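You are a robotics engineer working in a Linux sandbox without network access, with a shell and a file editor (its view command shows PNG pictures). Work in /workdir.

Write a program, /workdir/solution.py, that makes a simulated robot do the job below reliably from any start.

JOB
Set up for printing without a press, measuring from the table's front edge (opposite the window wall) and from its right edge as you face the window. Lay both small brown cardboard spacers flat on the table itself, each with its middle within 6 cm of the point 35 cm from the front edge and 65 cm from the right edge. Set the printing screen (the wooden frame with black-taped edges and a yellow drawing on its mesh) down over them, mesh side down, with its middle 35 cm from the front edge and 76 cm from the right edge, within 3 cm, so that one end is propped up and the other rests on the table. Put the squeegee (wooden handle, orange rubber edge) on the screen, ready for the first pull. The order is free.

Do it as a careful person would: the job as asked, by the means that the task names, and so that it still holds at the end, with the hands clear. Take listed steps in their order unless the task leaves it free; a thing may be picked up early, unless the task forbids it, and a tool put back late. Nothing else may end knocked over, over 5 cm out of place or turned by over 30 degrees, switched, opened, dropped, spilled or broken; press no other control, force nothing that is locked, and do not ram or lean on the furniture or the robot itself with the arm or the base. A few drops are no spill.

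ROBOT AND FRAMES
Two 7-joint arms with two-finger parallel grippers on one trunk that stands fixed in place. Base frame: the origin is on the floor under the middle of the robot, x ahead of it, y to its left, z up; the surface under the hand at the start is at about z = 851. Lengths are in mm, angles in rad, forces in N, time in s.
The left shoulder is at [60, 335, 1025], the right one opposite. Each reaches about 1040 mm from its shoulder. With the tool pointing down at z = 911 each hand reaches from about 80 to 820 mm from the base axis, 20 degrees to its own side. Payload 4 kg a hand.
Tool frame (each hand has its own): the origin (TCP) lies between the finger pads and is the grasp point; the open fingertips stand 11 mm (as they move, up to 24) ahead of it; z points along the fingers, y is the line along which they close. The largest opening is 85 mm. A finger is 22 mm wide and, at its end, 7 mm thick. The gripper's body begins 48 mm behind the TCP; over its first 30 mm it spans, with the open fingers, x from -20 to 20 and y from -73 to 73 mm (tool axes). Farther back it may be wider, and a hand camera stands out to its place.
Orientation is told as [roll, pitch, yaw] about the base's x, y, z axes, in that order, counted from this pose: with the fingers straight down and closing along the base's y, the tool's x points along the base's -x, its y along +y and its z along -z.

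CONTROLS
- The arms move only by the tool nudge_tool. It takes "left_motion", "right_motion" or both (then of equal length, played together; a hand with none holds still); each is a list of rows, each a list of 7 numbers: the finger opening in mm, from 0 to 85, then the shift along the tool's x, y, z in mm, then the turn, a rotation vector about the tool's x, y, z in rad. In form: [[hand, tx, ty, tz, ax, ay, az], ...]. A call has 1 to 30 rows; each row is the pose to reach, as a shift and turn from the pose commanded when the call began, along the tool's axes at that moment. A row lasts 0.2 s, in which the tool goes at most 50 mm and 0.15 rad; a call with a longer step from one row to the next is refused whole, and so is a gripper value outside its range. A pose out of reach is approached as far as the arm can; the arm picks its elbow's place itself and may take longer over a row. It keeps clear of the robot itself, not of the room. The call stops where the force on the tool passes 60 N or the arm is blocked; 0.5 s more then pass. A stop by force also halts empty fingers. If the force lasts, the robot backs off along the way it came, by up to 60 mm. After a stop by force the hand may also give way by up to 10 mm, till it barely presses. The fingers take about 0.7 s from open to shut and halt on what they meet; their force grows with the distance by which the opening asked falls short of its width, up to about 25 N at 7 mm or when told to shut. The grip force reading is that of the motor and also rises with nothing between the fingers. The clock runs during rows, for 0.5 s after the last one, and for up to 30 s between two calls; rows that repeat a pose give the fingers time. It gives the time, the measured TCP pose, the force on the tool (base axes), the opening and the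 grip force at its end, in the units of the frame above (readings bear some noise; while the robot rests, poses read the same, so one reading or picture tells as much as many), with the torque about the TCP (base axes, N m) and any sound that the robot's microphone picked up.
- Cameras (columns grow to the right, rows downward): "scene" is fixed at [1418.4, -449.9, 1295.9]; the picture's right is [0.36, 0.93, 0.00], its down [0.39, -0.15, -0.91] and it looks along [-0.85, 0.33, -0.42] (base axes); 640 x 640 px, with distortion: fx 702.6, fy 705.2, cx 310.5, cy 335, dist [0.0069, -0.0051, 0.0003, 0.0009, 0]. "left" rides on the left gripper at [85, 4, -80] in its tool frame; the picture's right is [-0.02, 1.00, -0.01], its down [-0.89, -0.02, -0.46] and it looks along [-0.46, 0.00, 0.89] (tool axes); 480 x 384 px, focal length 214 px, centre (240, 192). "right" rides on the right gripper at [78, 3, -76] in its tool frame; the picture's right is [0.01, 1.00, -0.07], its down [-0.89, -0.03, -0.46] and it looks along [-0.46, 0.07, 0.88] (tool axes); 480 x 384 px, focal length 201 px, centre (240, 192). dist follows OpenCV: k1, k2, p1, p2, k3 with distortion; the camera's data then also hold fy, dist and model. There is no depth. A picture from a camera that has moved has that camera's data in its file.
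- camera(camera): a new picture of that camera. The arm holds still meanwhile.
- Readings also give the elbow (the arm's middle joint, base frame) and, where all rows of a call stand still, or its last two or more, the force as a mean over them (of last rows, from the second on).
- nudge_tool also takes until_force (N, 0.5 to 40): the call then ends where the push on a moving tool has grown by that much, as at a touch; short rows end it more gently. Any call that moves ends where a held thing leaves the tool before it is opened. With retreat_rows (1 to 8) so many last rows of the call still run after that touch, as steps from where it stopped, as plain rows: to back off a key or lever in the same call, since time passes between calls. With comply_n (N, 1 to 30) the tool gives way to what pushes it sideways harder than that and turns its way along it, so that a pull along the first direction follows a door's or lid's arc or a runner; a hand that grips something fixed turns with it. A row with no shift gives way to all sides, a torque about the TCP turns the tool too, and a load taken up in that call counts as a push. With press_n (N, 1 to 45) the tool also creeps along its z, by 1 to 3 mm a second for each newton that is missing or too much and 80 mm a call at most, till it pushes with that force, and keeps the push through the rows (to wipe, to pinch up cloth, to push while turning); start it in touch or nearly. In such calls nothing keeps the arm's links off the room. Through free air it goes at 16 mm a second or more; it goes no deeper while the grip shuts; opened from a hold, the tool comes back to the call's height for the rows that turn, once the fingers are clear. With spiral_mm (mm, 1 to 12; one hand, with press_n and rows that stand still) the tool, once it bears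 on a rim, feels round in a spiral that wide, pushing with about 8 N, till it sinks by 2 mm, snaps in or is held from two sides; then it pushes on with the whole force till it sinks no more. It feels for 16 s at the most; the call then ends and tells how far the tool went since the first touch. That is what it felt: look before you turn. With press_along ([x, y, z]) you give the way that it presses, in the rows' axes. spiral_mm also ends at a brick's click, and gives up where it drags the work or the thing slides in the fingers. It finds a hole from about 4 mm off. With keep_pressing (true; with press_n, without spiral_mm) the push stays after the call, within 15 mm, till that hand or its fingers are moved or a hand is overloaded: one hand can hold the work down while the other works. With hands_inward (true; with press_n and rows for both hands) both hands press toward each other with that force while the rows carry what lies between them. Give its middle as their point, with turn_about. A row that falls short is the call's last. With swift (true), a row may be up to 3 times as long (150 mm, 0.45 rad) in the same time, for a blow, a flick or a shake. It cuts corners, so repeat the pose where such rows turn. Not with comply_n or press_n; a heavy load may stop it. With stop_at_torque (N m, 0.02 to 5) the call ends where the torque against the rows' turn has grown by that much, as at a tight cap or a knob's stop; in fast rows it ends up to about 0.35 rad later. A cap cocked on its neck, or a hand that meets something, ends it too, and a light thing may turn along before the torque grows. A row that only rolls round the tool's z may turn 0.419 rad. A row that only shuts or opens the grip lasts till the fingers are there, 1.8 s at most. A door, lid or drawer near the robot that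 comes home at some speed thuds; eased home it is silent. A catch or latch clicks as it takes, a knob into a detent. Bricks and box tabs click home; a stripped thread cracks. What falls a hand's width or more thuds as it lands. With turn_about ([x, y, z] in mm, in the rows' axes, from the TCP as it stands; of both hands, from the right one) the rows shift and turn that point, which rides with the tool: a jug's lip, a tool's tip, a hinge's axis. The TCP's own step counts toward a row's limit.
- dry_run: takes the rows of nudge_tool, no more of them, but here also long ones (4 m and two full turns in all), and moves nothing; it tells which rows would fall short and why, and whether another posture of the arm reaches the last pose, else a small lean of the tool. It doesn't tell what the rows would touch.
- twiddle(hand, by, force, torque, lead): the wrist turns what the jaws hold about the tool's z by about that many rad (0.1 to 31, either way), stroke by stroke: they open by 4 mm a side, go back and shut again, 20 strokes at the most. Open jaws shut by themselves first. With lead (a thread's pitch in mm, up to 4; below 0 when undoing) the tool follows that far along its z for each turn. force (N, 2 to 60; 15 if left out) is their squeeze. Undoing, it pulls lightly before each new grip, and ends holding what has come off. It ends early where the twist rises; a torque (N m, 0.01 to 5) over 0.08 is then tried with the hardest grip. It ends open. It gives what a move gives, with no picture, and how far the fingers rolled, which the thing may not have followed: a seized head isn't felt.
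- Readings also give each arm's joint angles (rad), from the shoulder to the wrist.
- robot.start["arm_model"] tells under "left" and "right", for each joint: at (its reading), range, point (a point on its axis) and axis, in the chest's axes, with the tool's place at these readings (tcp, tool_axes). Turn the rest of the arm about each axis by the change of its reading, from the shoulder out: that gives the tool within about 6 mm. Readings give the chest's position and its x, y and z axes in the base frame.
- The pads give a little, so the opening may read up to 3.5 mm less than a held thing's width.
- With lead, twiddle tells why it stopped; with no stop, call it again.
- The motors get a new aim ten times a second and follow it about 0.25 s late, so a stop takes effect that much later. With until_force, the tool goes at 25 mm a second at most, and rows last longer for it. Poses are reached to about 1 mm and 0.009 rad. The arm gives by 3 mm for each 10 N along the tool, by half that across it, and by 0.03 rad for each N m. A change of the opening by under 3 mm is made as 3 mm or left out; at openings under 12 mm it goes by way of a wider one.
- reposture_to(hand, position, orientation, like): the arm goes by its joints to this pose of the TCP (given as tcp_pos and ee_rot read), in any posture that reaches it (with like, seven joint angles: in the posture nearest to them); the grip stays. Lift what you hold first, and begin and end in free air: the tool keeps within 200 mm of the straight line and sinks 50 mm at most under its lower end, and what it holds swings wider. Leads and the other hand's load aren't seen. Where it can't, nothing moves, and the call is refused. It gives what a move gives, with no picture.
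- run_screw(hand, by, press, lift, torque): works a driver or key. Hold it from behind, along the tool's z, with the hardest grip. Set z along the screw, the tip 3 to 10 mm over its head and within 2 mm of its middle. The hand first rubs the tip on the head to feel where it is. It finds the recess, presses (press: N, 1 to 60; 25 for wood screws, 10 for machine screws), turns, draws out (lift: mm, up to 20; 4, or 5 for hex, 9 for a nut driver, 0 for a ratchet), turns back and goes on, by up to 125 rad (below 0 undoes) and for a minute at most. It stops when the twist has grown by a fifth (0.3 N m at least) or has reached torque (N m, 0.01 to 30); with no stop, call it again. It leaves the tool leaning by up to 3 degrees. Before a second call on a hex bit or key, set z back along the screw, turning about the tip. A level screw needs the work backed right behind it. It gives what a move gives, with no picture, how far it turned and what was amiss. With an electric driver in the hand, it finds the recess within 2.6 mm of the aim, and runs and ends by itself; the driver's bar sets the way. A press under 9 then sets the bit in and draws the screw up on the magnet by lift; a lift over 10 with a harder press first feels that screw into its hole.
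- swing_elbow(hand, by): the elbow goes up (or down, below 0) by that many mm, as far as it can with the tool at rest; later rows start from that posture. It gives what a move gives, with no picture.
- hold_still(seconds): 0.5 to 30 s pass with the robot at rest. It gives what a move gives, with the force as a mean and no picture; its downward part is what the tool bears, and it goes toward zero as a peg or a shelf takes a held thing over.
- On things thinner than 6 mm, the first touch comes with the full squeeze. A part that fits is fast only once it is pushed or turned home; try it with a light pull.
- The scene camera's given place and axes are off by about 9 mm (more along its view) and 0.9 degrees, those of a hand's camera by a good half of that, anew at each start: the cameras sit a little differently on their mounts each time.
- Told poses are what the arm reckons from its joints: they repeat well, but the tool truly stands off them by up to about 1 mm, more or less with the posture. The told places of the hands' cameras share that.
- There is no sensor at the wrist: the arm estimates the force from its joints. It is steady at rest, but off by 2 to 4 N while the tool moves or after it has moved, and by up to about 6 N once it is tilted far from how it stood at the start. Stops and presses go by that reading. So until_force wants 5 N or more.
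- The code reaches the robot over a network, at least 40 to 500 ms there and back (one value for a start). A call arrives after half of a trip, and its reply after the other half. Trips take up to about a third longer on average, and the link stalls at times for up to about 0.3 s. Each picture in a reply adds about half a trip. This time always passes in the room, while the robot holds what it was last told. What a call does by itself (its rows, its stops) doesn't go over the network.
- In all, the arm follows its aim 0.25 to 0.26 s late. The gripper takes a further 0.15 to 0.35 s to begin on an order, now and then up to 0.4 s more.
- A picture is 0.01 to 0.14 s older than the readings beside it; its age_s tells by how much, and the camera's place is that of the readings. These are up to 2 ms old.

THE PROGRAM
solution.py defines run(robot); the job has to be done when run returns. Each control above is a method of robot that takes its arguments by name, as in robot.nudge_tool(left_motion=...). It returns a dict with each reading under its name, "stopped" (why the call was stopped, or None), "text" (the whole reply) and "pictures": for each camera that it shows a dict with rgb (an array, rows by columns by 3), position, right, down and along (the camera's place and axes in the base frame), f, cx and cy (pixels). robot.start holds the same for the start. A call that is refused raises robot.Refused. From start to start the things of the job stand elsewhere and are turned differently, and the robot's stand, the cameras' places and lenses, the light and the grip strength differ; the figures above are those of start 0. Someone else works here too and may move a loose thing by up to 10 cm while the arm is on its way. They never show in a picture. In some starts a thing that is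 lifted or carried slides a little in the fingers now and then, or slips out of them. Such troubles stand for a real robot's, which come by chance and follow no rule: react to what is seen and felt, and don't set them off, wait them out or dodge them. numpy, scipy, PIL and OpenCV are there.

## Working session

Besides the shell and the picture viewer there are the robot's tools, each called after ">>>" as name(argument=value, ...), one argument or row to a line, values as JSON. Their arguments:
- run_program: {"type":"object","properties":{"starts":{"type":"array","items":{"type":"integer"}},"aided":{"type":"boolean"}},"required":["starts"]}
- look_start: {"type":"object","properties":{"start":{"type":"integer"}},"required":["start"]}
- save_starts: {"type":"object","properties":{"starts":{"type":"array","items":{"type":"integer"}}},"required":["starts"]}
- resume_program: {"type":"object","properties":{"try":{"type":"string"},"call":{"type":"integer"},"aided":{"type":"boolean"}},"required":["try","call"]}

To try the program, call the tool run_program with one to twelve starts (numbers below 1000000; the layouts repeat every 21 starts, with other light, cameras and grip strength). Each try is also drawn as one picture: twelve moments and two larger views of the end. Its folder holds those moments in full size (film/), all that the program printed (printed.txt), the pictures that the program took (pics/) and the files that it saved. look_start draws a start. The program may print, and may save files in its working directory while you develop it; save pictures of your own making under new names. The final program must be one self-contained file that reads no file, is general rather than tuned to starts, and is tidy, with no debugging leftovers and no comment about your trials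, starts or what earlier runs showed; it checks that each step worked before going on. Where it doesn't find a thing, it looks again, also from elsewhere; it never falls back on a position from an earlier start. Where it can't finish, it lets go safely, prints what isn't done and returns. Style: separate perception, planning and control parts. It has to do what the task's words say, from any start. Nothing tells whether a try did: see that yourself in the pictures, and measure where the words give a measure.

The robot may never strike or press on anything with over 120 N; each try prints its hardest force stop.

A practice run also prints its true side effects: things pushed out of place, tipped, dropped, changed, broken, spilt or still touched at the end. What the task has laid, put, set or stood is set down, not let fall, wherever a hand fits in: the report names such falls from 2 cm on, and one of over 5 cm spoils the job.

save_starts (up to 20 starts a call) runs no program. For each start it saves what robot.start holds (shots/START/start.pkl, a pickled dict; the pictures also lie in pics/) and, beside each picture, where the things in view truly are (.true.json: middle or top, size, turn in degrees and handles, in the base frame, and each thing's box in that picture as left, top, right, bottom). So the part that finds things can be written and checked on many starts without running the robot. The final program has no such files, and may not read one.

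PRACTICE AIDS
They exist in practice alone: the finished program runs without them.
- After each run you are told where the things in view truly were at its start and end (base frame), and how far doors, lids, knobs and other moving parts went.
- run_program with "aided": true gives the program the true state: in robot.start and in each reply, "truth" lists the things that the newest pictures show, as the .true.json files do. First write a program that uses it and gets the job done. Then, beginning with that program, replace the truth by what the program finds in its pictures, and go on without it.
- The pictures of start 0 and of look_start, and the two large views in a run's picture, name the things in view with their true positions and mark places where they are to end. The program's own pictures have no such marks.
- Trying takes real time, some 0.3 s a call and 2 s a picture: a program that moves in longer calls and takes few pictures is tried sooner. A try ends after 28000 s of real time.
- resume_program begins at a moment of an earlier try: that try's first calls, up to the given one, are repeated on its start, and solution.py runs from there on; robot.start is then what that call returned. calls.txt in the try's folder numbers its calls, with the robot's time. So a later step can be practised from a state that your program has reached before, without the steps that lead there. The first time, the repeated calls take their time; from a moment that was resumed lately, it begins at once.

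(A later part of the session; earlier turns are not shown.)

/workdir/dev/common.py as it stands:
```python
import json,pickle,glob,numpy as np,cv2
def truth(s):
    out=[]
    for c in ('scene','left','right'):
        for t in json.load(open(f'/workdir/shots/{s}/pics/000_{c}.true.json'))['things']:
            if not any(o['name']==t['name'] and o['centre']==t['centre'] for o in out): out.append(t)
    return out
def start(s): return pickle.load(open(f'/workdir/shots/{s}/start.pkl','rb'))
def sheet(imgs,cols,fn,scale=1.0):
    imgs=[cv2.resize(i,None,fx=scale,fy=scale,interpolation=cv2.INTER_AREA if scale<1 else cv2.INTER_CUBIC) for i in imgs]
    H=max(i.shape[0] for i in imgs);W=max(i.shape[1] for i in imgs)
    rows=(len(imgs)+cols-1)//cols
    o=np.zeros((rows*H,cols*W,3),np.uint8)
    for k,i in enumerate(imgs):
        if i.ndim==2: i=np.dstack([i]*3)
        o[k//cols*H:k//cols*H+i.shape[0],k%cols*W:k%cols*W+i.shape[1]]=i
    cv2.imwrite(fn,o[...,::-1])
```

View /workdir/dev/sheet0.png

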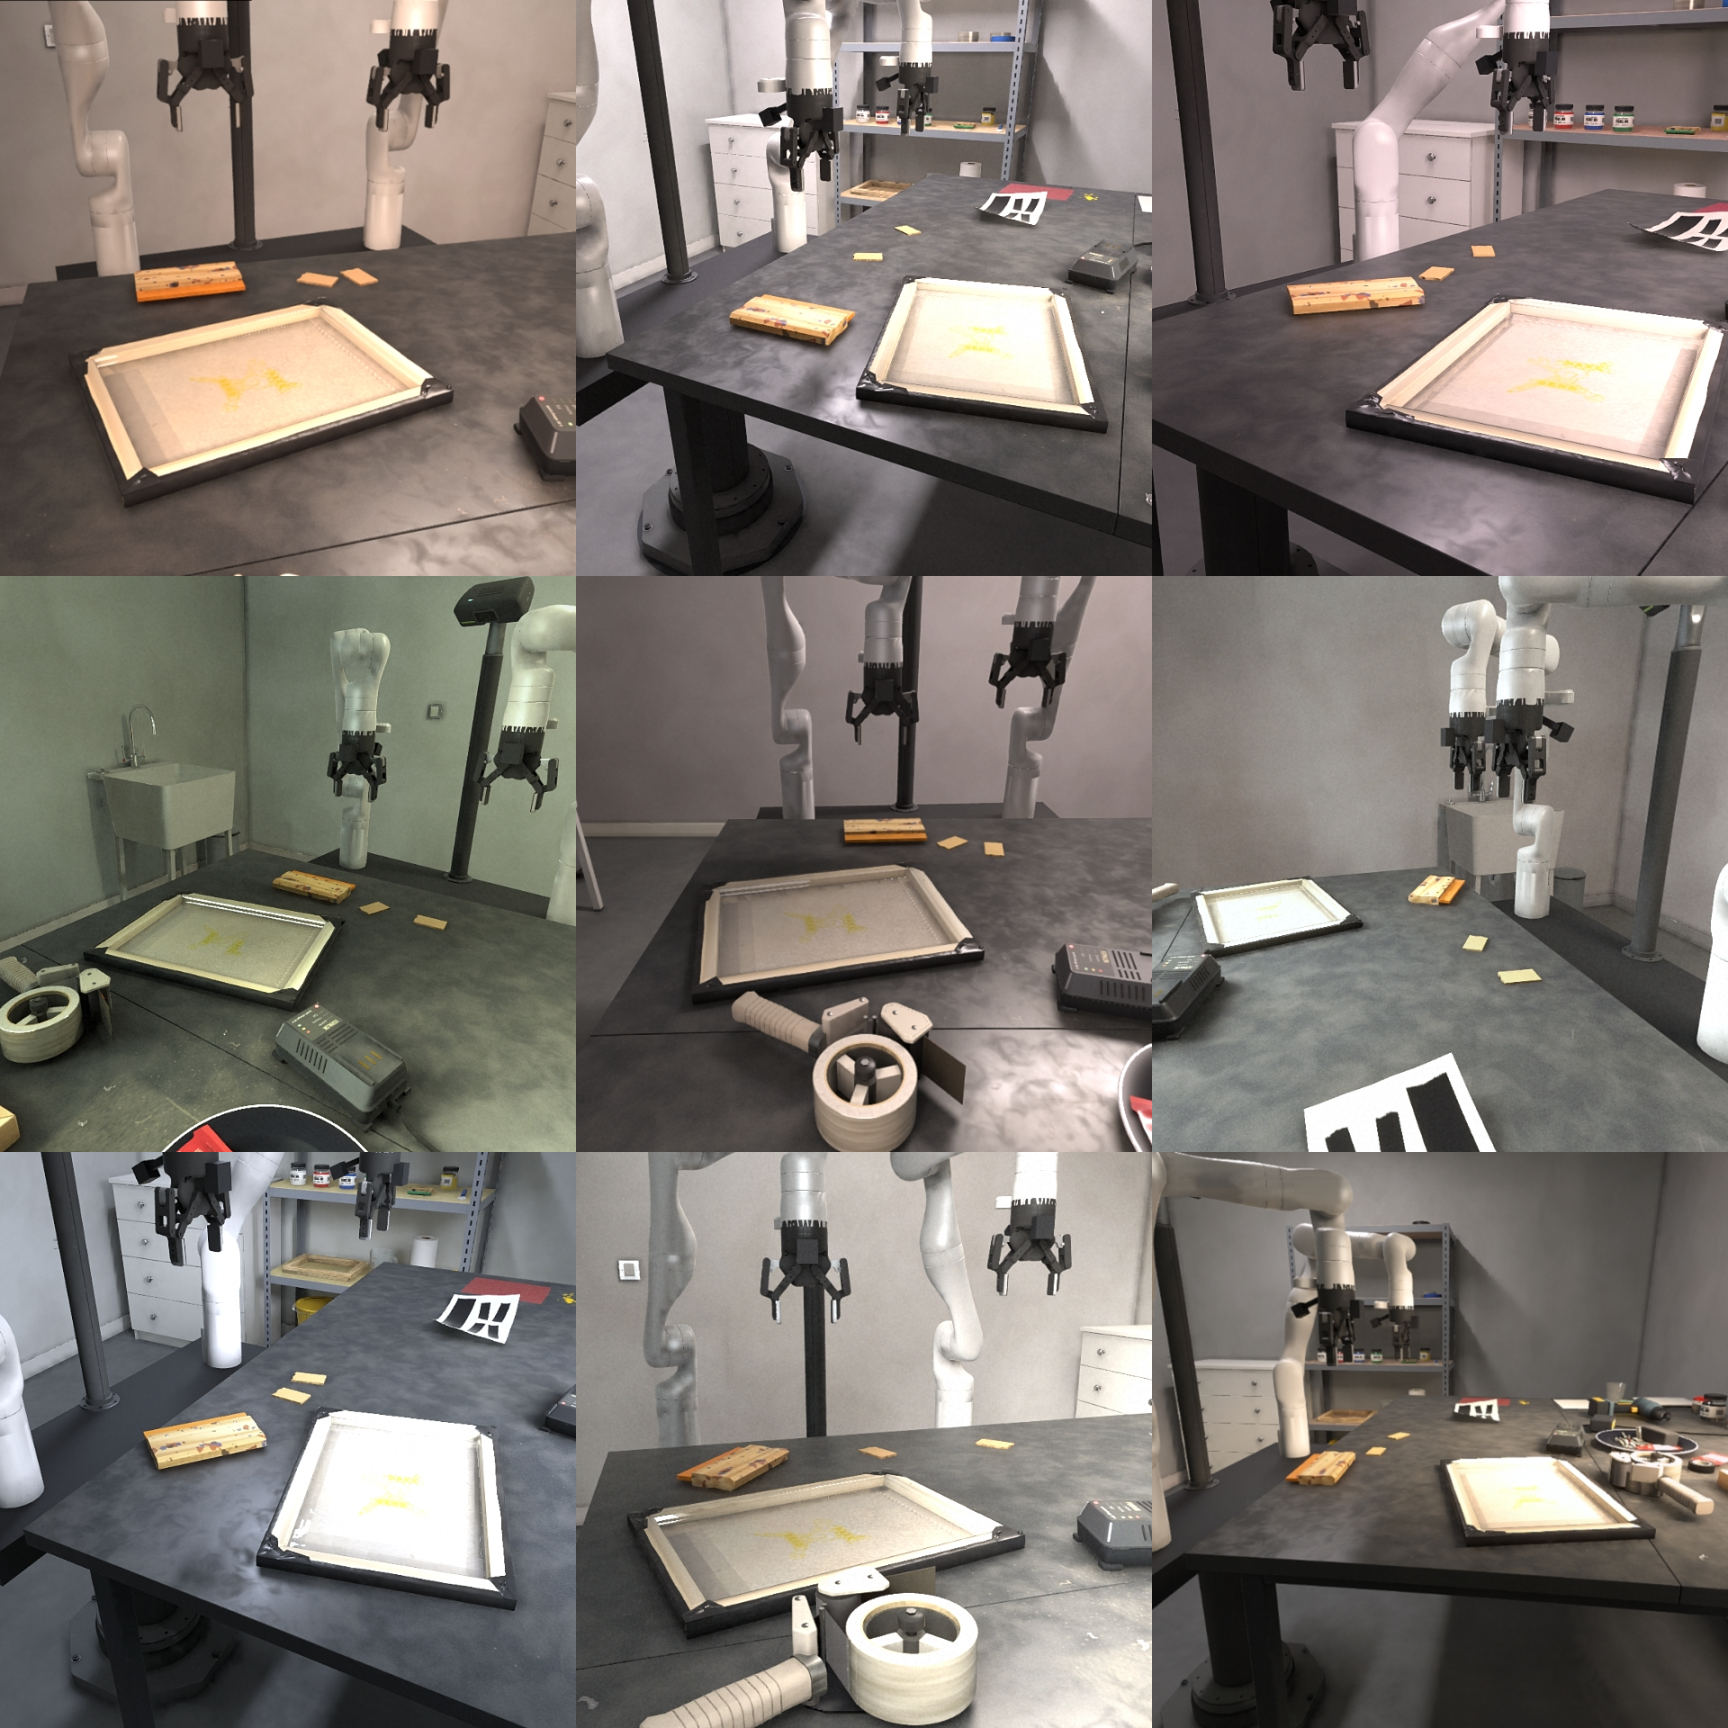

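View /workdir/dev/sheet1.png

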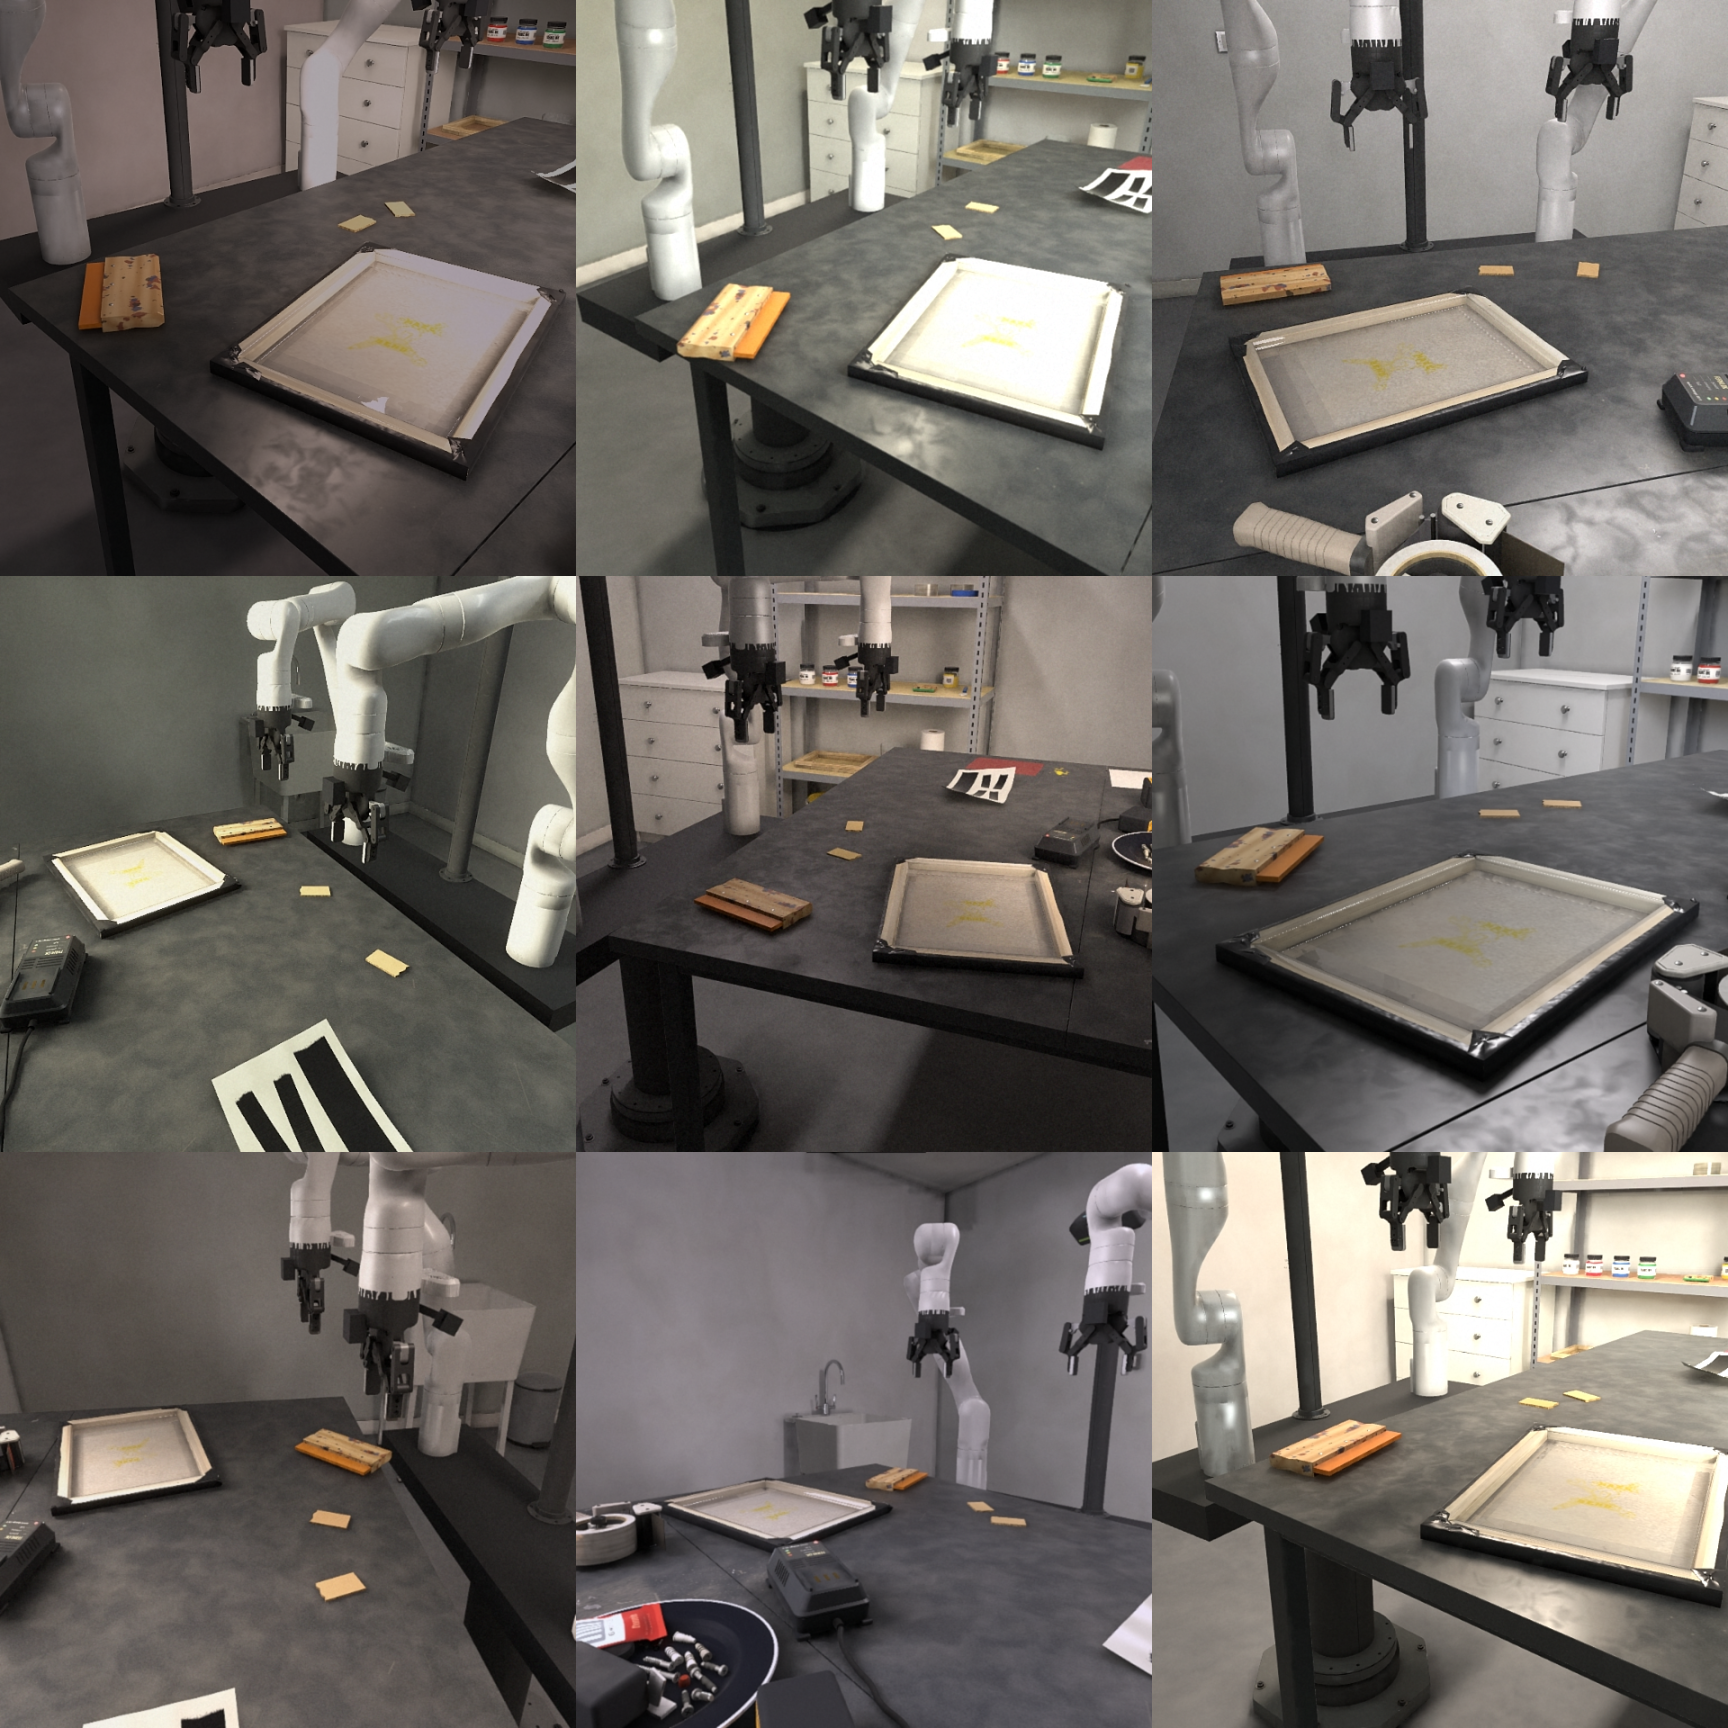

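```bash
cd /workdir/dev; python3 -c "
from common import *
im=[]
for s in range(1,9):
    d=start(s); im+= [d['pictures']['right']['rgb'],d['pictures']['left']['rgb']]
sheet(im,4,'hs0.png',0.9)
for s in range(21):
    T=truth(s)
    tb=[t for t in T if 'table' in t['name']][0]
    a=np.radians(tb['yaw']+90); ex=np.array([np.cos(a),np.sin(a)]); ey=np.array([-np.sin(a),np.cos(a)])
    c=np.array(tb['centre'][:2])-665*ex-766*ey
    print(s,'corner',c.round(),'yaw',tb['yaw']+90,'goal',(c+350*ex+760*ey).round(), [(t['name'][-6:],int((np.array(t['centre'][:2])-c)@ex),int((np.array(t['centre'][:2])-c)@ey),int(t.get('yaw',0)-tb['yaw'])) for t in T if 'table' not in t['name'] and 'tape' not in t['name']])
for s in range(12):
    d=start(s)
    print([(d['pictures'][c]['f'],(d['pictures'][c]['position']-d[c+'_tcp_pos']).round(),d['pictures'][c]['along'].round(2), 'dist' in d['pictures'][c]) for c in ('left','right')])
"; cat ../shots/1/pics/000_scene.true.json
```

```text
0 corner [ 273. -504.] yaw -7.0 goal [713. 207.] [('spacer', 122, 501, 233), ('spacer', 128, 576, 193), ('screen', 426, 319, 13), ('ueegee', 95, 273, 181)]
1 corner [ 258. -454.] yaw 1.0 goal [595. 312.] [('spacer', 180, 552, 204), ('spacer', 183, 779, -33), ('screen', 503, 288, 13), ('ueegee', 204, 206, -87), (' paper', 382, 1095, 89)]
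2 corner [ 318. -461.] yaw 5.0 goal [601. 327.] [('spacer', 155, 568, -72), ('spacer', 130, 738, 128), ('screen', 518, 327, 13), ('ueegee', 147, 386, -38), (' paper', 384, 1096, 85)]
3 corner [ 397. -518.] yaw 6.0 goal [665. 274.] [('spacer', 174, 506, -23), ('spacer', 168, 636, -87), ('screen', 484, 318, 12), ('ueegee', 157, 335, 2)]
4 corner [ 300. -479.] yaw -3.0 goal [689. 261.] [('spacer', 155, 522, -50), ('spacer', 188, 606, -10), ('screen', 473, 270, 13), ('ueegee', 106, 374, 184)]
5 corner [ 266. -544.] yaw 0.0 goal [616. 216.] [('spacer', 133, 595, 235), ('spacer', 113, 742, -7), ('screen', 531, 275, 13), ('ueegee', 103, 265, -33)]
6 corner [ 272. -473.] yaw 2.0 goal [595. 299.] [('spacer', 155, 514, 175), ('spacer', 153, 599, 192), ('screen', 426, 308, 13), ('ueegee', 103, 293, -40)]
7 corner [ 313. -425.] yaw 6.0 goal [581. 367.] [('spacer', 157, 476, 204), ('spacer', 161, 713, 41), ('screen', 504, 288, 13), ('ueegee', 197, 214, 53)]
8 corner [ 322. -531.] yaw 2.0 goal [645. 241.] [('spacer', 141, 560, 87), ('spacer', 165, 734, 243), ('screen', 524, 296, 12), ('ueegee', 61, 391, 4), (' paper', 387, 1097, 88)]
9 corner [ 350. -516.] yaw 6.0 goal [618. 276.] [('spacer', 191, 555, 92), ('spacer', 199, 668, -34), ('screen', 470, 314, 13), ('ueegee', 136, 107, 58), (' paper', 386, 1096, 84)]
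10 corner [ 260. -555.] yaw -2.0 goal [636. 192.] [('spacer', 188, 599, 146), ('spacer', 170, 781, 7), ('screen', 457, 313, 13), ('ueegee', 145, 79, 209)]
11 corner [ 255. -479.] yaw 0.0 goal [605. 281.] [('spacer', 136, 542, 253), ('spacer', 176, 712, 150), ('screen', 423, 303, 13), ('ueegee', 111, 136, 6)]
12 corner [ 300. -516.] yaw -1.0 goal [663. 237.] [('spacer', 121, 575, -26), ('spacer', 127, 843, 109), ('screen', 462, 325, 13), ('ueegee', 136, 220, 267), (' paper', 385, 1097, 91)]
13 corner [ 320. -461.] yaw 4.0 goal [616. 322.] [('spacer', 217, 476, -18), ('spacer', 176, 658, -74), ('screen', 525, 305, 12), ('ueegee', 166, 172, 74)]
14 corner [ 298. -562.] yaw 0.0 goal [648. 198.] [('spacer', 147, 655, 231), ('spacer', 162, 789, 225), ('screen', 499, 290, 13), ('ueegee', 145, 233, 222)]
15 corner [ 274. -484.] yaw -3.0 goal [663. 256.] [('spacer', 136, 582, -25), ('spacer', 152, 754, 16), ('screen', 525, 275, 13), ('ueegee', 69, 344, 223)]
16 corner [ 249. -572.] yaw -7.0 goal [689. 139.] [('spacer', 140, 528, 58), ('spacer', 178, 627, -53), ('screen', 519, 270, 13), ('ueegee', 125, 244, -66)]
17 corner [ 301. -553.] yaw -5.0 goal [716. 173.] [('spacer', 165, 596, 4), ('spacer', 205, 693, -18), ('screen', 444, 284, 13), ('ueegee', 68, 181, 190)]
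18 corner [ 364. -503.] yaw 2.0 goal [687. 269.] [('spacer', 155, 461, 69), ('spacer', 113, 610, -3), ('screen', 526, 295, 12), ('ueegee', 101, 169, 258)]
19 corner [ 333. -532.] yaw 1.0 goal [670. 234.] [('spacer', 110, 437, 230), ('spacer', 126, 594, -64), ('screen', 485, 271, 13), ('ueegee', 194, 150, 151)]
20 corner [ 247. -568.] yaw -4.0 goal [649. 166.] [('spacer', 182, 486, 84), ('spacer', 197, 696, 269), ('screen', 515, 296, 13), ('ueegee', 106, 259, 36)]
[(213.7, array([-86.,   5.,  79.]), array([ 0.46,  0.  , -0.89]), False), (201.1, array([-79.,   2.,  75.]), array([ 0.47,  0.07, -0.88]), False)]
[(233.4, array([-86.,  -3.,  79.]), array([ 0.42, -0.05, -0.91]), False), (188.0, array([-78.,   3.,  80.]), array([ 0.49, -0.03, -0.87]), False)]
[(229.7, array([-81.,  -2.,  76.]), array([ 0.44,  0.01, -0.9 ]), False), (226.1, array([-81.,  -2.,  77.]), array([ 0.47,  0.05, -0.88]), False)]
[(201.2, array([-84.,  -2.,  79.]), array([ 0.47, -0.02, -0.88]), False), (223.6, array([-76.,  -2.,  74.]), array([ 0.36,  0.01, -0.93]), False)]
[(209.7, array([-80.,  -1.,  79.]), array([ 0.44, -0.03, -0.9 ]), False), (210.3, array([-76.,  -5.,  75.]), array([ 0.37,  0.  , -0.93]), False)]
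[(226.6, array([-81.,  -1.,  78.]), array([ 0.43, -0.03, -0.9 ]), False), (189.4, array([-81.,  -2.,  82.]), array([ 0.35,  0.06, -0.94]), False)]
[(229.8, array([-77.,  -4.,  78.]), array([ 0.44,  0.  , -0.9 ]), False), (227.9, array([-84.,  -4.,  77.]), array([ 0.51, -0.01, -0.86]), False)]
[(227.9, array([-77.,  -3.,  73.]), array([ 0.41, -0.01, -0.91]), False), (203.4, array([-76.,   4.,  78.]), array([ 0.5 , -0.02, -0.87]), False)]
[(231.9, array([-79.,  -5.,  78.]), array([ 0.43,  0.06, -0.9 ]), False), (221.1, array([-81.,   4.,  77.]), array([ 0.42, -0.04, -0.91]), False)]
[(222.6, array([-78.,   6.,  80.]), array([ 0.45,  0.04, -0.89]), False), (220.7, array([-78.,  -3.,  77.]), array([ 0.5 , -0.03, -0.87]), False)]
[(220.5, array([-82.,   6.,  76.]), array([ 0.39, -0.04, -0.92]), False), (218.1, array([-78.,   3.,  80.]), array([ 0.41, -0.02, -0.91]), False)]
[(197.1, array([-77.,   1.,  76.]), array([ 0.5 , -0.04, -0.86]), False), (191.5, array([-82.,   5.,  76.]), array([ 0.4 , -0.06, -0.91]), False)]
{"time_s": 0.0, "things": [{"name": "cardboard spacer", "centre": [429.0, 101.0, 849.0], "size": [38.0, 64.0, 4.0], "yaw": 115.0, "tilt": 0, "foot_top_z": [847.0, 851.0], "box": [307, 281, 340, 290]}, {"name": "work table", "centre": [910.0, 323.0, 422.0], "size": [1532.0, 1330.0, 850.0], "yaw": -89.0, "tilt": 0, "foot_top_z": [-3.0, 847.0], "box": [31, 192, 653, 644]}, {"name": "cardboard spacer", "centre": [428.0, 328.0, 849.0], "size": [38.0, 64.0, 4.0], "yaw": -122.0, "tilt": 0, "foot_top_z": [847.0, 851.0], "box": [354, 251, 383, 261]}, {"name": "printing screen", "centre": [757.0, -157.0, 856.0], "size": [406.0, 308.0, 18.0], "yaw": -76.0, "tilt": 0, "foot_top_z": [847.0, 865.0], "box": [310, 305, 592, 482]}, {"name": "squeegee", "centre": [459.0, -244.0,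 858.0], "size": [180.0, 107.0, 22.0], "yaw": -176.0, "tilt": 0, "foot_top_z": [847.0, 869.0], "box": [170, 327, 310, 384]}, {"name": "short tape strip", "centre": [635.0, 583.0, 852.0], "corners": [[648.0, 637.0, 849.0], [624.0, 638.0, 849.0], [622.0, 530.0, 863.0], [646.0, 529.0, 860.0]], "top_z": 863.0, "own_corners": [[624.0, 638.0, 849.0], [622.0, 530.0, 863.0], [646.0, 529.0, 860.0], [648.0, 637.0, 849.0]], "lies_open": 1.0, "box": [474, 236, 492, 242]}, {"name": "long tape strip", "centre": [575.0, 647.0, 855.0], "corners": [[609.0, 511.0, 871.0], [591.0, 786.0, 861.0], [543.0, 784.0, 858.0], [562.0, 510.0, 880.0]], "top_z": 880.0, "own_corners": [[543.0, 784.0, 858.0], [562.0, 510.0, 880.0], [609.0, 511.0, 871.0], [591.0, 786.0, 861.0]], "lies_open": 1.0, "box": [452, 218, 484, 238]}, {"name": "short tape strip", "centre": [677.0, 584.0, 850.0], "corners": [[699.0, 533.0, 854.0], [679.0, 640.0, 849.0], [655.0, 636.0, 849.0], [676.0, 529.0, 858.0]], "top_z": 858.0, "own_corners": [[655.0, 636.0, 849.0], [676.0, 529.0, 858.0], [699.0, 533.0, 854.0], [679.0, 640.0, 849.0]], "lies_open": 1.0, "box": [494, 237, 504, 247]}, {"name": "release paper", "centre": [622.0, 648.0, 856.0], "corners": [[717.0, 499.0, 859.0], [696.0, 801.0, 884.0], [528.0, 796.0, 860.0], [550.0, 494.0, 890.0]], "top_z": 890.0, "own_corners": [[528.0, 796.0, 860.0], [550.0, 494.0, 890.0], [717.0, 499.0, 859.0], [696.0, 801.0, 884.0]], "lies_open": 1.0, "box": [442, 213, 523, 250]}]}
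```

View /workdir/dev/hs0.png

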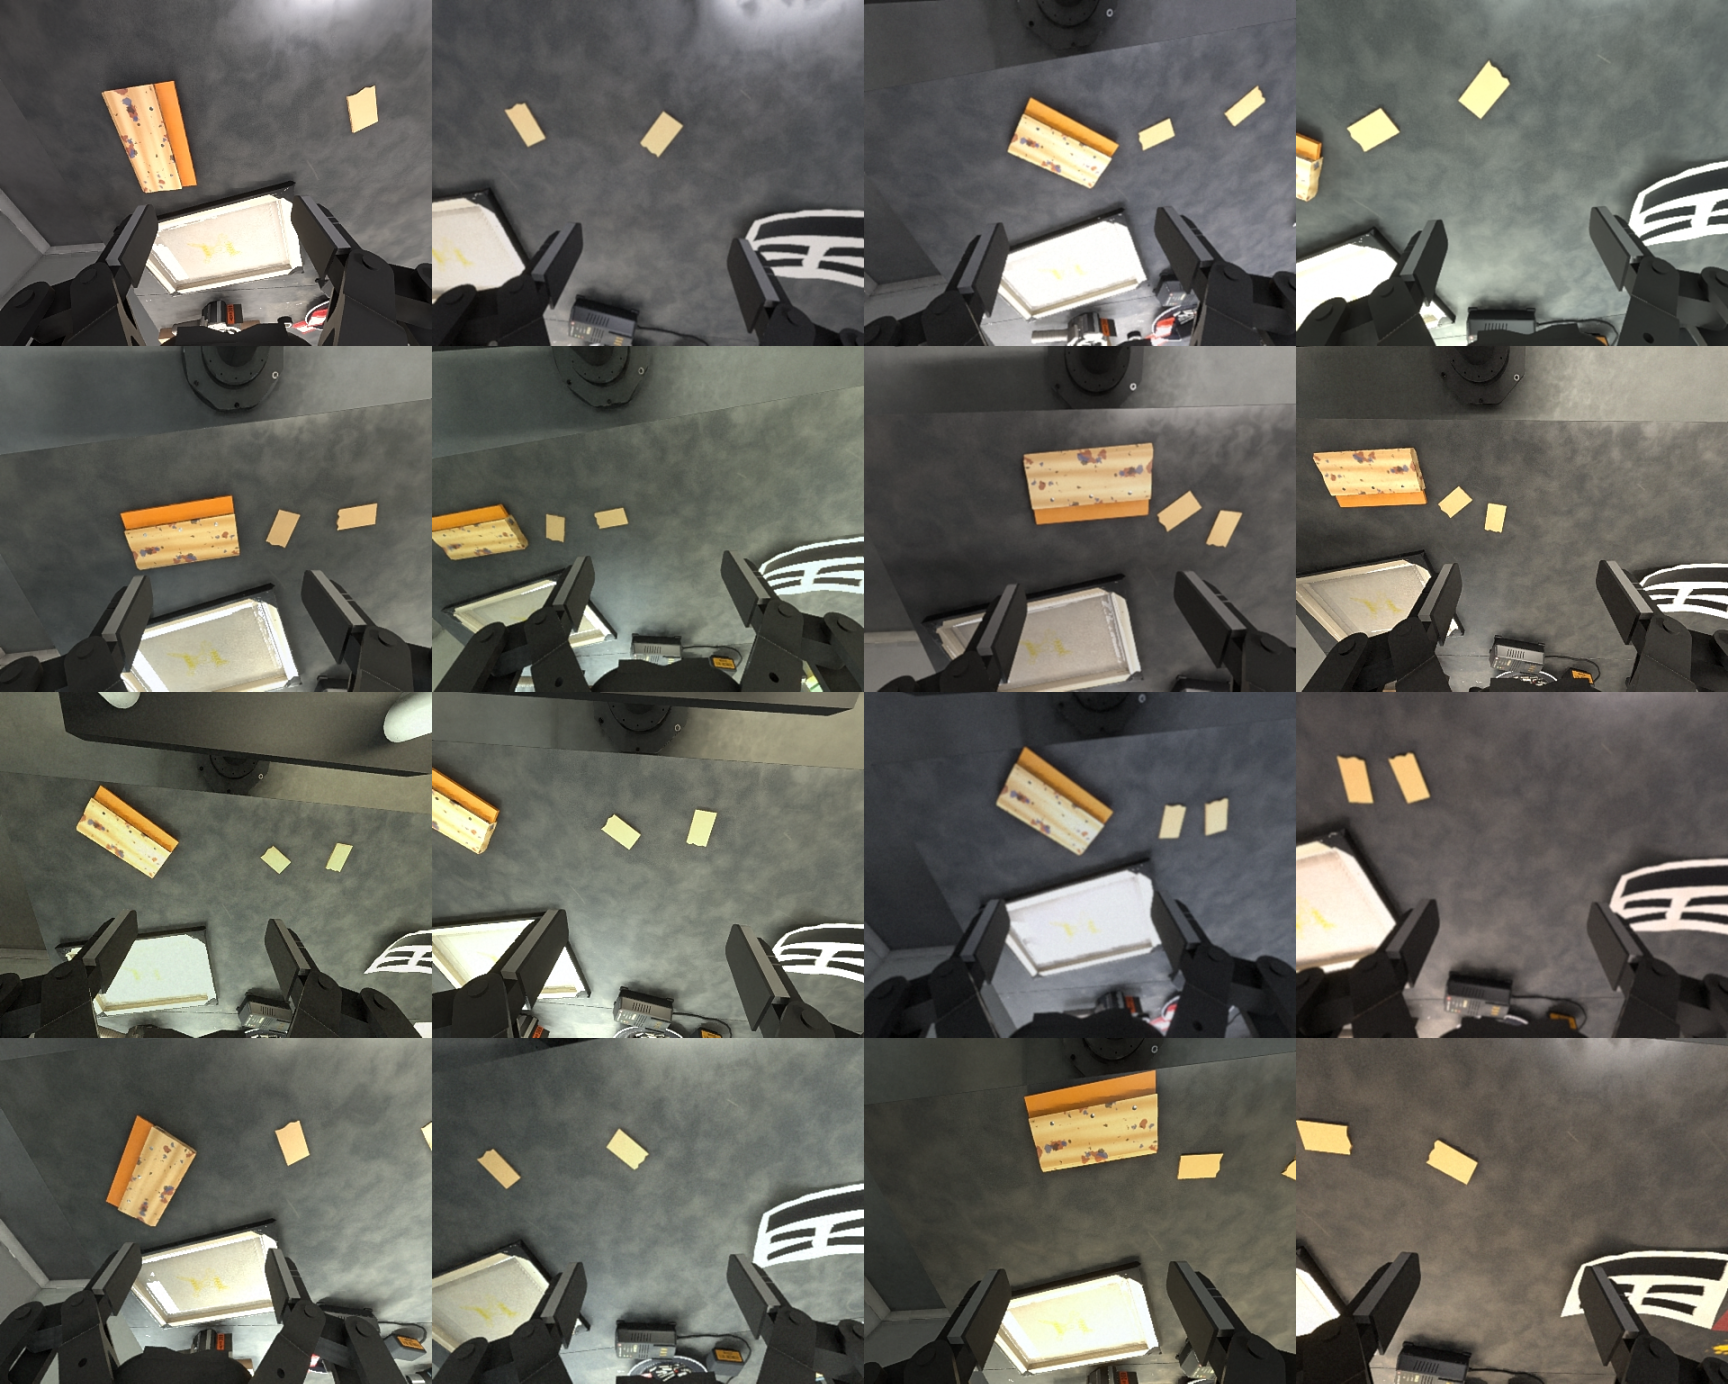

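```bash
cd /workdir/dev; cat > lib0.py <<'E'
import numpy as np, cv2, pickle
from scipy.spatial.transform import Rotation as Rot
DOWN=np.diag([-1.,1.,-1.])
def rot(yaw=0,pitch=0,roll=0): return Rot.from_euler('xyz',[roll,pitch,yaw]).as_matrix()@DOWN
class R:
    def __init__(s,robot):
        s.r=robot; s.st=robot.start; s.op={h:min(85,robot.start[h+'_gripper_width']) for h in('left','right')}; s.n=0; s.truth=robot.start.get('truth')
    def upd(s,o):
        s.st={**s.st,**o}
        if o.get('truth'): s.truth=o['truth']
        return o
    def pos(s,h): return np.array(s.st[h+'_tcp_pos'])
    def R(s,h): return Rot.from_euler('xyz',s.st[h+'_ee_rot']).as_matrix()@DOWN
    def rows(s,h,p,Rm,op,n):
        p0,R0=s.pos(h),s.R(h)
        d=R0.T@(np.array(p)-p0); w=Rot.from_matrix(R0.T@Rm).as_rotvec()
        return [[float(op),*(d*k/n).tolist(),*(w*k/n).tolist()] for k in range(1,n+1)]
    def go(s,h,p=None,Rm=None,op=None,step=45,**kw):
        if op is not None: s.op[h]=op
        if p is None: p=s.pos(h)
        if Rm is None: Rm=s.R(h)
        n=int(max(1,np.ceil(np.linalg.norm(np.array(p)-s.pos(h))/step),np.ceil(Rot.from_matrix(s.R(h).T@Rm).magnitude()/0.14)))
        n=min(n,30)
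        o=s.upd(s.r.nudge_tool(**{h+'_motion':s.rows(h,p,Rm,s.op[h],n)},**kw))
        if o['stopped'] or np.linalg.norm(s.pos(h)-p)>3: print('  go',h,np.round(p,1),'->',s.pos(h),o['stopped'],s.st[h+'_force'])
        return o
    def grip(s,h,op):
        s.op[h]=op
        o=s.upd(s.r.nudge_tool(**{h+'_motion':[[op,0,0,0,0,0,0]]*2}))
        print('  grip',h,op,o[h+'_gripper_width'],o[h+'_finger_force'],o[h+'_force'],o[h+'_tcp_pos'],o['stopped'])
        return o
    def pic(s,c,name=None):
        o=s.upd(s.r.camera(camera=c)); p=dict(o['pictures'][c])
        if c!='scene': p['tcp']=s.pos(c); p['R']=s.R(c)
        p['truth']=o.get('truth')
        pickle.dump(p,open(f'p{s.n:02d}_{name or c}.pkl','wb')); s.n+=1
        return p
    def thing(s,name): return [t for t in s.truth if name in t['name']]
    def show(s,h,l=''): print(l,'t',s.st['time'],s.pos(h),s.st[h+'_ee_rot'],'F',s.st[h+'_force'],'T',s.st[h+'_torque'],'w',s.st[h+'_gripper_width'])
E
cat > e1.py <<'E'
def run(robot):
    r=R(robot); print(robot.start['truth'])
    sq=r.thing('squeegee')[0]; sc=r.thing('screen')[0]; sp=r.thing('spacer'); zt=851
    h='right'
    c=np.array(sq['centre']); a=np.radians(sq['yaw']-90)
    r.go('left',[430,350,1100])
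    o=r.go(h,[c[0]+40,c[1],zt+110],rot(a,0.45)); print(o['text']); print(o.keys()); r.pic(h,'sqtop')
    o=r.r.camera(camera='right'); print(o['text'],o.keys())
    # end view
    r.go(h,[c[0]+15,c[1]+130,zt+110],rot(a-np.pi/2,0)); r.pic(h,'sqend0')
    r.go(h,[c[0]+15,c[1]+130,zt+45],rot(a-np.pi/2,-0.5)); r.pic(h,'sqend')
    r.go(h,[c[0]+15,c[1]+130,zt+150],rot(0,0))
    s=np.array(sc['centre']); b=np.radians(sc['yaw']+90)
    r.go(h,[s[0]-80,s[1],zt+230],rot(0,0.2)); r.pic(h,'sctop')
    ex=np.array([np.cos(b),np.sin(b),0]); 
    q=s-ex*138
    r.go(h,[q[0]+20,q[1],zt+70],rot(b,0.3)); r.pic(h,'bar')
    # touches
    for op in (85,60,45,38,0):
        r.go(h,[520,-150,zt+45],rot(0),op=op); r.grip(h,op)
        o=r.go(h,[520,-150,zt],step=3,until_force=6); r.show(h,f'table op {op}')
        if op==85: print(o['text'])
        r.go(h,[520,-150,zt+60])
    for name,q in (('bar',s-ex*138),('mesh',s-ex*80)):
        r.go(h,[q[0],q[1],zt+60],rot(0)); r.go(h,[q[0],q[1],zt],step=3,until_force=6); r.show(h,name); r.go(h,[q[0],q[1],zt+60])
    e=np.array([np.cos(a),np.sin(a),0])
    for d in (-45,-15,15,48):
        q=c+e*d
        r.go(h,[q[0],q[1],zt+60],rot(a-np.pi/2)); r.go(h,[q[0],q[1],zt],step=3,until_force=5); r.show(h,f'sq {d}'); r.go(h,[q[0],q[1],zt+60])
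    print(r.r.dry_run(right_motion=[[0,0,500,0,0,0,0]]))
    r.pic('scene')
E
cat lib0.py e1.py > ../solution.py
```

```text
(no output)
```

>>> run_program(
  starts=[0],
  aided=true,
)

```text
start 0: the program ran to its end; ended at 78 s after 53 calls; force stops 0; side effects: none; picture: runs/004_start0/film.png
truly, at the start (base frame, mm): cardboard spacer middle [455.0, -21.0, 853.0], turned 136.0 degrees; work table middle [1026.0, 175.0, 426.0], turned -97.0 degrees; cardboard spacer middle [470.0, 52.0, 853.0], turned 96.0 degrees; printing screen middle [735.0, -239.0, 860.0], turned -84.0 degrees; squeegee middle [401.0, -244.0, 862.0], turned 84.0 degrees
truly, at the end (base frame, mm): cardboard spacer middle [455.0, -21.0, 853.0], turned 136.0 degrees; work table middle [1026.0, 175.0, 426.0], turned -97.0 degrees; cardboard spacer middle [470.0, 52.0, 853.0], turned 96.0 degrees; printing screen middle [735.0, -239.0, 860.0], turned -84.0 degrees; squeegee middle [401.0, -244.0, 862.0], turned 84.0 degrees; long tape strip middle [740.0, 542.0, 859.0], its own corners [[727.0, 683.0, 862.0], [708.0, 409.0, 885.0], [755.0, 403.0, 875.0], [775.0, 678.0, 865.0]], 100% lying open
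] T [0.16, -0.02, -0.06] w 0.0
  go right [ 386.1 -242.4  851. ] -> [ 386.7 -242.3  897.5] stopped in row 7 (right hand): the force on the tool changed by as much as was asked; the commanded pose now lies on the row's line, as far along as the tool got [-2.4, -1.2, 6.1]
sq -15 t 69.0 [ 386.7 -242.3  897.5] [0.002, -0.005, -1.675] F [-2.4, -1.2, 6.1] T [0.16, -0.33, -0.15] w 0.0
  go right [ 415.9 -245.6  851. ] -> [ 416.1 -245.7  897.4] stopped in row 6 (right hand): the force on the tool changed by as much as was asked; the commanded pose now lies on the row's line, as far along as the tool got [0.7, -1.1, 3.0]
sq 15 t 72.6 [ 416.1 -245.7  897.4] [-0.005, 0.005, -1.676] F [0.7, -1.1, 3.0] T [-0.03, 0.01, 0.11] w 0.0
  go right [ 448.7 -249.   851. ] -> [ 448.6 -248.3  889.7] stopped in row 10 (right hand): the force on the tool changed by as much as was asked; the commanded pose now lies on the row's line, as far along as the tool got [-1.5, -1.4, 2.2]
sq 48 t 76.9 [ 448.6 -248.3  889.7] [0.0, -0.003, -1.675] F [-1.5, -1.4, 2.2] T [0.12, -0.23, -0.14] w 0.0
{'stopped': None, 'text': 'right hand would fall short: row 1 (row 1: joint 4 at its end (1 is at the shoulder); short by 179.0 mm and 0.0 rad; no clear posture reaches the last pose from here)', 'right hand would fall short': 'row 1 (row 1: joint 4 at its end (1 is at the shoulder); short by 179.0 mm and 0.0 rad; no clear posture reaches the last pose from here)', 'truth': [{'name': 'cardboard spacer', 'centre': [455.0, -21.0, 853.0], 'size': [38.0, 64.0, 4.0], 'yaw': 136.0, 'tilt': 0, 'foot_top_z': [851.0, 855.0]}, {'name': 'work table', 'centre': [1026.0, 175.0, 426.0], 'size': [1532.0, 1330.0, 850.0], 'yaw': -97.0, 'tilt': 0, 'foot_top_z': [1.0, 851.0]}, {'name': 'cardboard spacer', 'centre': [470.0, 52.0, 853.0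], 'size': [38.0, 64.0, 4.0], 'yaw': 96.0, 'tilt': 0, 'foot_top_z': [851.0, 855.0]}, {'name': 'printing screen', 'centre': [735.0, -239.0, 860.0], 'size': [406.0, 308.0, 18.0], 'yaw': -84.0, 'tilt': 0, 'foot_top_z': [851.0, 869.0]}, {'name': 'squeegee', 'centre': [401.0, -244.0, 862.0], 'size': [180.0, 107.0, 22.0], 'yaw': 84.0, 'tilt': 0, 'foot_top_z': [851.0, 873.0]}, {'name': 'long tape strip', 'centre': [740.0, 542.0, 859.0], 'corners': [[755.0, 403.0, 875.0], [775.0, 678.0, 865.0], [727.0, 683.0, 862.0], [708.0, 409.0, 885.0]], 'top_z': 885.0, 'own_corners': [[727.0, 683.0, 862.0], [708.0, 409.0, 885.0], [755.0, 403.0, 875.0], [775.0, 678.0, 865.0]], 'lies_open': 1.0}], 'pictures': {}}
```

```bash
cd /workdir/runs/004_start0; ls . pics; grep -v '^  go' printed.txt | cut -c1-260 | sed -n '2,200p' | grep -v -e '^left_' -e chest; cd /workdir/dev; python3 -c "
from common import *
fs=sorted(glob.glob('../runs/004_start0/**/p0*.pkl',recursive=True)); print(fs)
sheet([pickle.load(open(f,'rb'))['rgb'] for f in [fs[0],fs[2],fs[3],fs[4]]],2,'v.png',1.7)"
```

```text
.:
calls.txt
film
film.png
p00_sqtop.pkl
p01_sqend0.pkl
p02_sqend.pkl
p03_sctop.pkl
p04_bar.pkl
p05_scene.pkl
pics
printed.txt
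solution.py

pics:
000_left.json
000_left.png
000_right.json
000_right.png
000_scene.json
000_scene.png
003_right.json
003_right.png
004_right.json
004_right.png
007_right.json
007_right.png
009_right.json
009_right.png
013_right.json
013_right.png
016_right.json
016_right.png
066_scene.json
066_scene.png
time: 3.3
right_tcp_pos: [440.4, -243.6, 959.9]
right_ee_rot: [0.0, 0.456, -0.103]
right_force: [0.9, -0.6, 1.8]
right_torque: [0.03, -0.12, 0.02]
right_gripper_width: 85.2
right_finger_force: 0.2
right_joint angles: [-0.216, 0.688, -0.63, 1.398, 0.178, 1.583, 2.623]
right_elbow: [315.9, -393.0, 1351.9]
right joints allow a turn about the tool's z of: [6.283, -1.222]
dict_keys(['stopped', 'text', 'time', 'left_tcp_pos', 'left_ee_rot', 'left_force', 'left_torque', 'left_gripper_width', 'left_finger_force', 'left_joint angles', 'left_elbow', 'right_tcp_pos', 'right_ee_rot', 'right_force', 'right_torque', 'right_gripper_width
taken dict_keys(['stopped', 'text', 'taken', 'truth', 'pictures'])
  grip right 85 85.2 0.1 [0.3, -1.4, 1.9] [520.1, -150.1, 895.9] None
table op 85 t 23.5 [ 520.1 -149.9  862.4] [0.0, -0.002, -0.002] F [-0.4, -0.5, 3.8] T [-0.1, 0.02, -0.03] w 85.2
time: 23.5
right_tcp_pos: [520.1, -149.9, 862.4]
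right_ee_rot: [0.0, -0.002, -0.002]
right_force: [-0.4, -0.5, 3.8]
right_torque: [-0.1, 0.02, -0.03]
right_gripper_width: 85.2
right_finger_force: 0.7
right_joint angles: [0.169, 0.654, -0.319, 1.6, 0.243, 0.925, 2.566]
right_elbow: [312.0, -292.9, 1359.9]
right joints allow a turn about the tool's z of: [6.283, -1.222]
stopped in row 14 (right hand): the force on the tool changed by as much as was asked; the commanded pose now lies on the row's line, as far along as the tool got
  grip right 60 60.1 0.1 [0.4, -1.3, 1.6] [520.0, -149.9, 896.4] None
table op 60 t 29.9 [ 519.9 -150.   870.3] [0.0, -0.002, -0.002] F [-1.3, -2.9, 2.9] T [0.37, -0.09, 0.05] w 60.5
  grip right 45 45.3 0.0 [0.6, -1.3, 3.0] [519.6, -149.8, 896.6] None
table op 45 t 36.0 [ 519.6 -150.3  873.4] [0.0, 0.002, -0.002] F [-0.5, -0.4, 2.5] T [-0.07, 0.13, -0.03] w 45.3
  grip right 38 38.1 0.1 [0.9, -0.4, 2.7] [519.9, -150.3, 896.3] None
table op 38 t 42.0 [ 520.  -150.2  874.4] [0.0, 0.002, 0.007] F [0.0, -0.8, 3.2] T [0.17, 0.06, 0.06] w 38.1
  grip right 0 0.0 19.1 [0.6, -1.3, 1.0] [520.2, -149.8, 896.1] None
table op 0 t 47.8 [ 520.3 -150.1  875.5] [0.0, 0.0, -0.003] F [-0.8, -2.0, 3.2] T [0.24, -0.15, 0.02] w 0.0
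bar t 53.0 [ 597.7 -253.2  893.5] [-0.005, 0.001, 0.0] F [-0.9, 0.3, 2.1] T [0.02, -0.35, 0.02] w 0.0
mesh t 59.4 [ 654.9 -247.6  877.3] [0.004, 0.0, 0.0] F [-0.3, -2.0, 3.2] T [0.23, 0.01, 0.03] w 0.0
sq -45 t 65.3 [ 356.3 -239.3  897.4] [0.0, -0.005, -1.675] F [-0.9, -0.7, 6.2] T [0.16, -0.02, -0.06] w 0.0
sq -15 t 69.0 [ 386.7 -242.3  897.5] [0.002, -0.005, -1.675] F [-2.4, -1.2, 6.1] T [0.16, -0.33, -0.15] w 0.0
sq 15 t 72.6 [ 416.1 -245.7  897.4] [-0.005, 0.005, -1.676] F [0.7, -1.1, 3.0] T [-0.03, 0.01, 0.11] w 0.0
sq 48 t 76.9 [ 448.6 -248.3  889.7] [0.0, -0.003, -1.675] F [-1.5, -1.4, 2.2] T [0.12, -0.23, -0.14] w 0.0
{'stopped': None, 'text': 'right hand would fall short: row 1 (row 1: joint 4 at its end (1 is at the shoulder); short by 179.0 mm and 0.0 rad; no clear posture reaches the last pose from here)', 'right hand would fall short': 'row 1 (row 1: joint 4 at its end
['../runs/004_start0/p00_sqtop.pkl', '../runs/004_start0/p01_sqend0.pkl', '../runs/004_start0/p02_sqend.pkl', '../runs/004_start0/p03_sctop.pkl', '../runs/004_start0/p04_bar.pkl', '../runs/004_start0/p05_scene.pkl']
```

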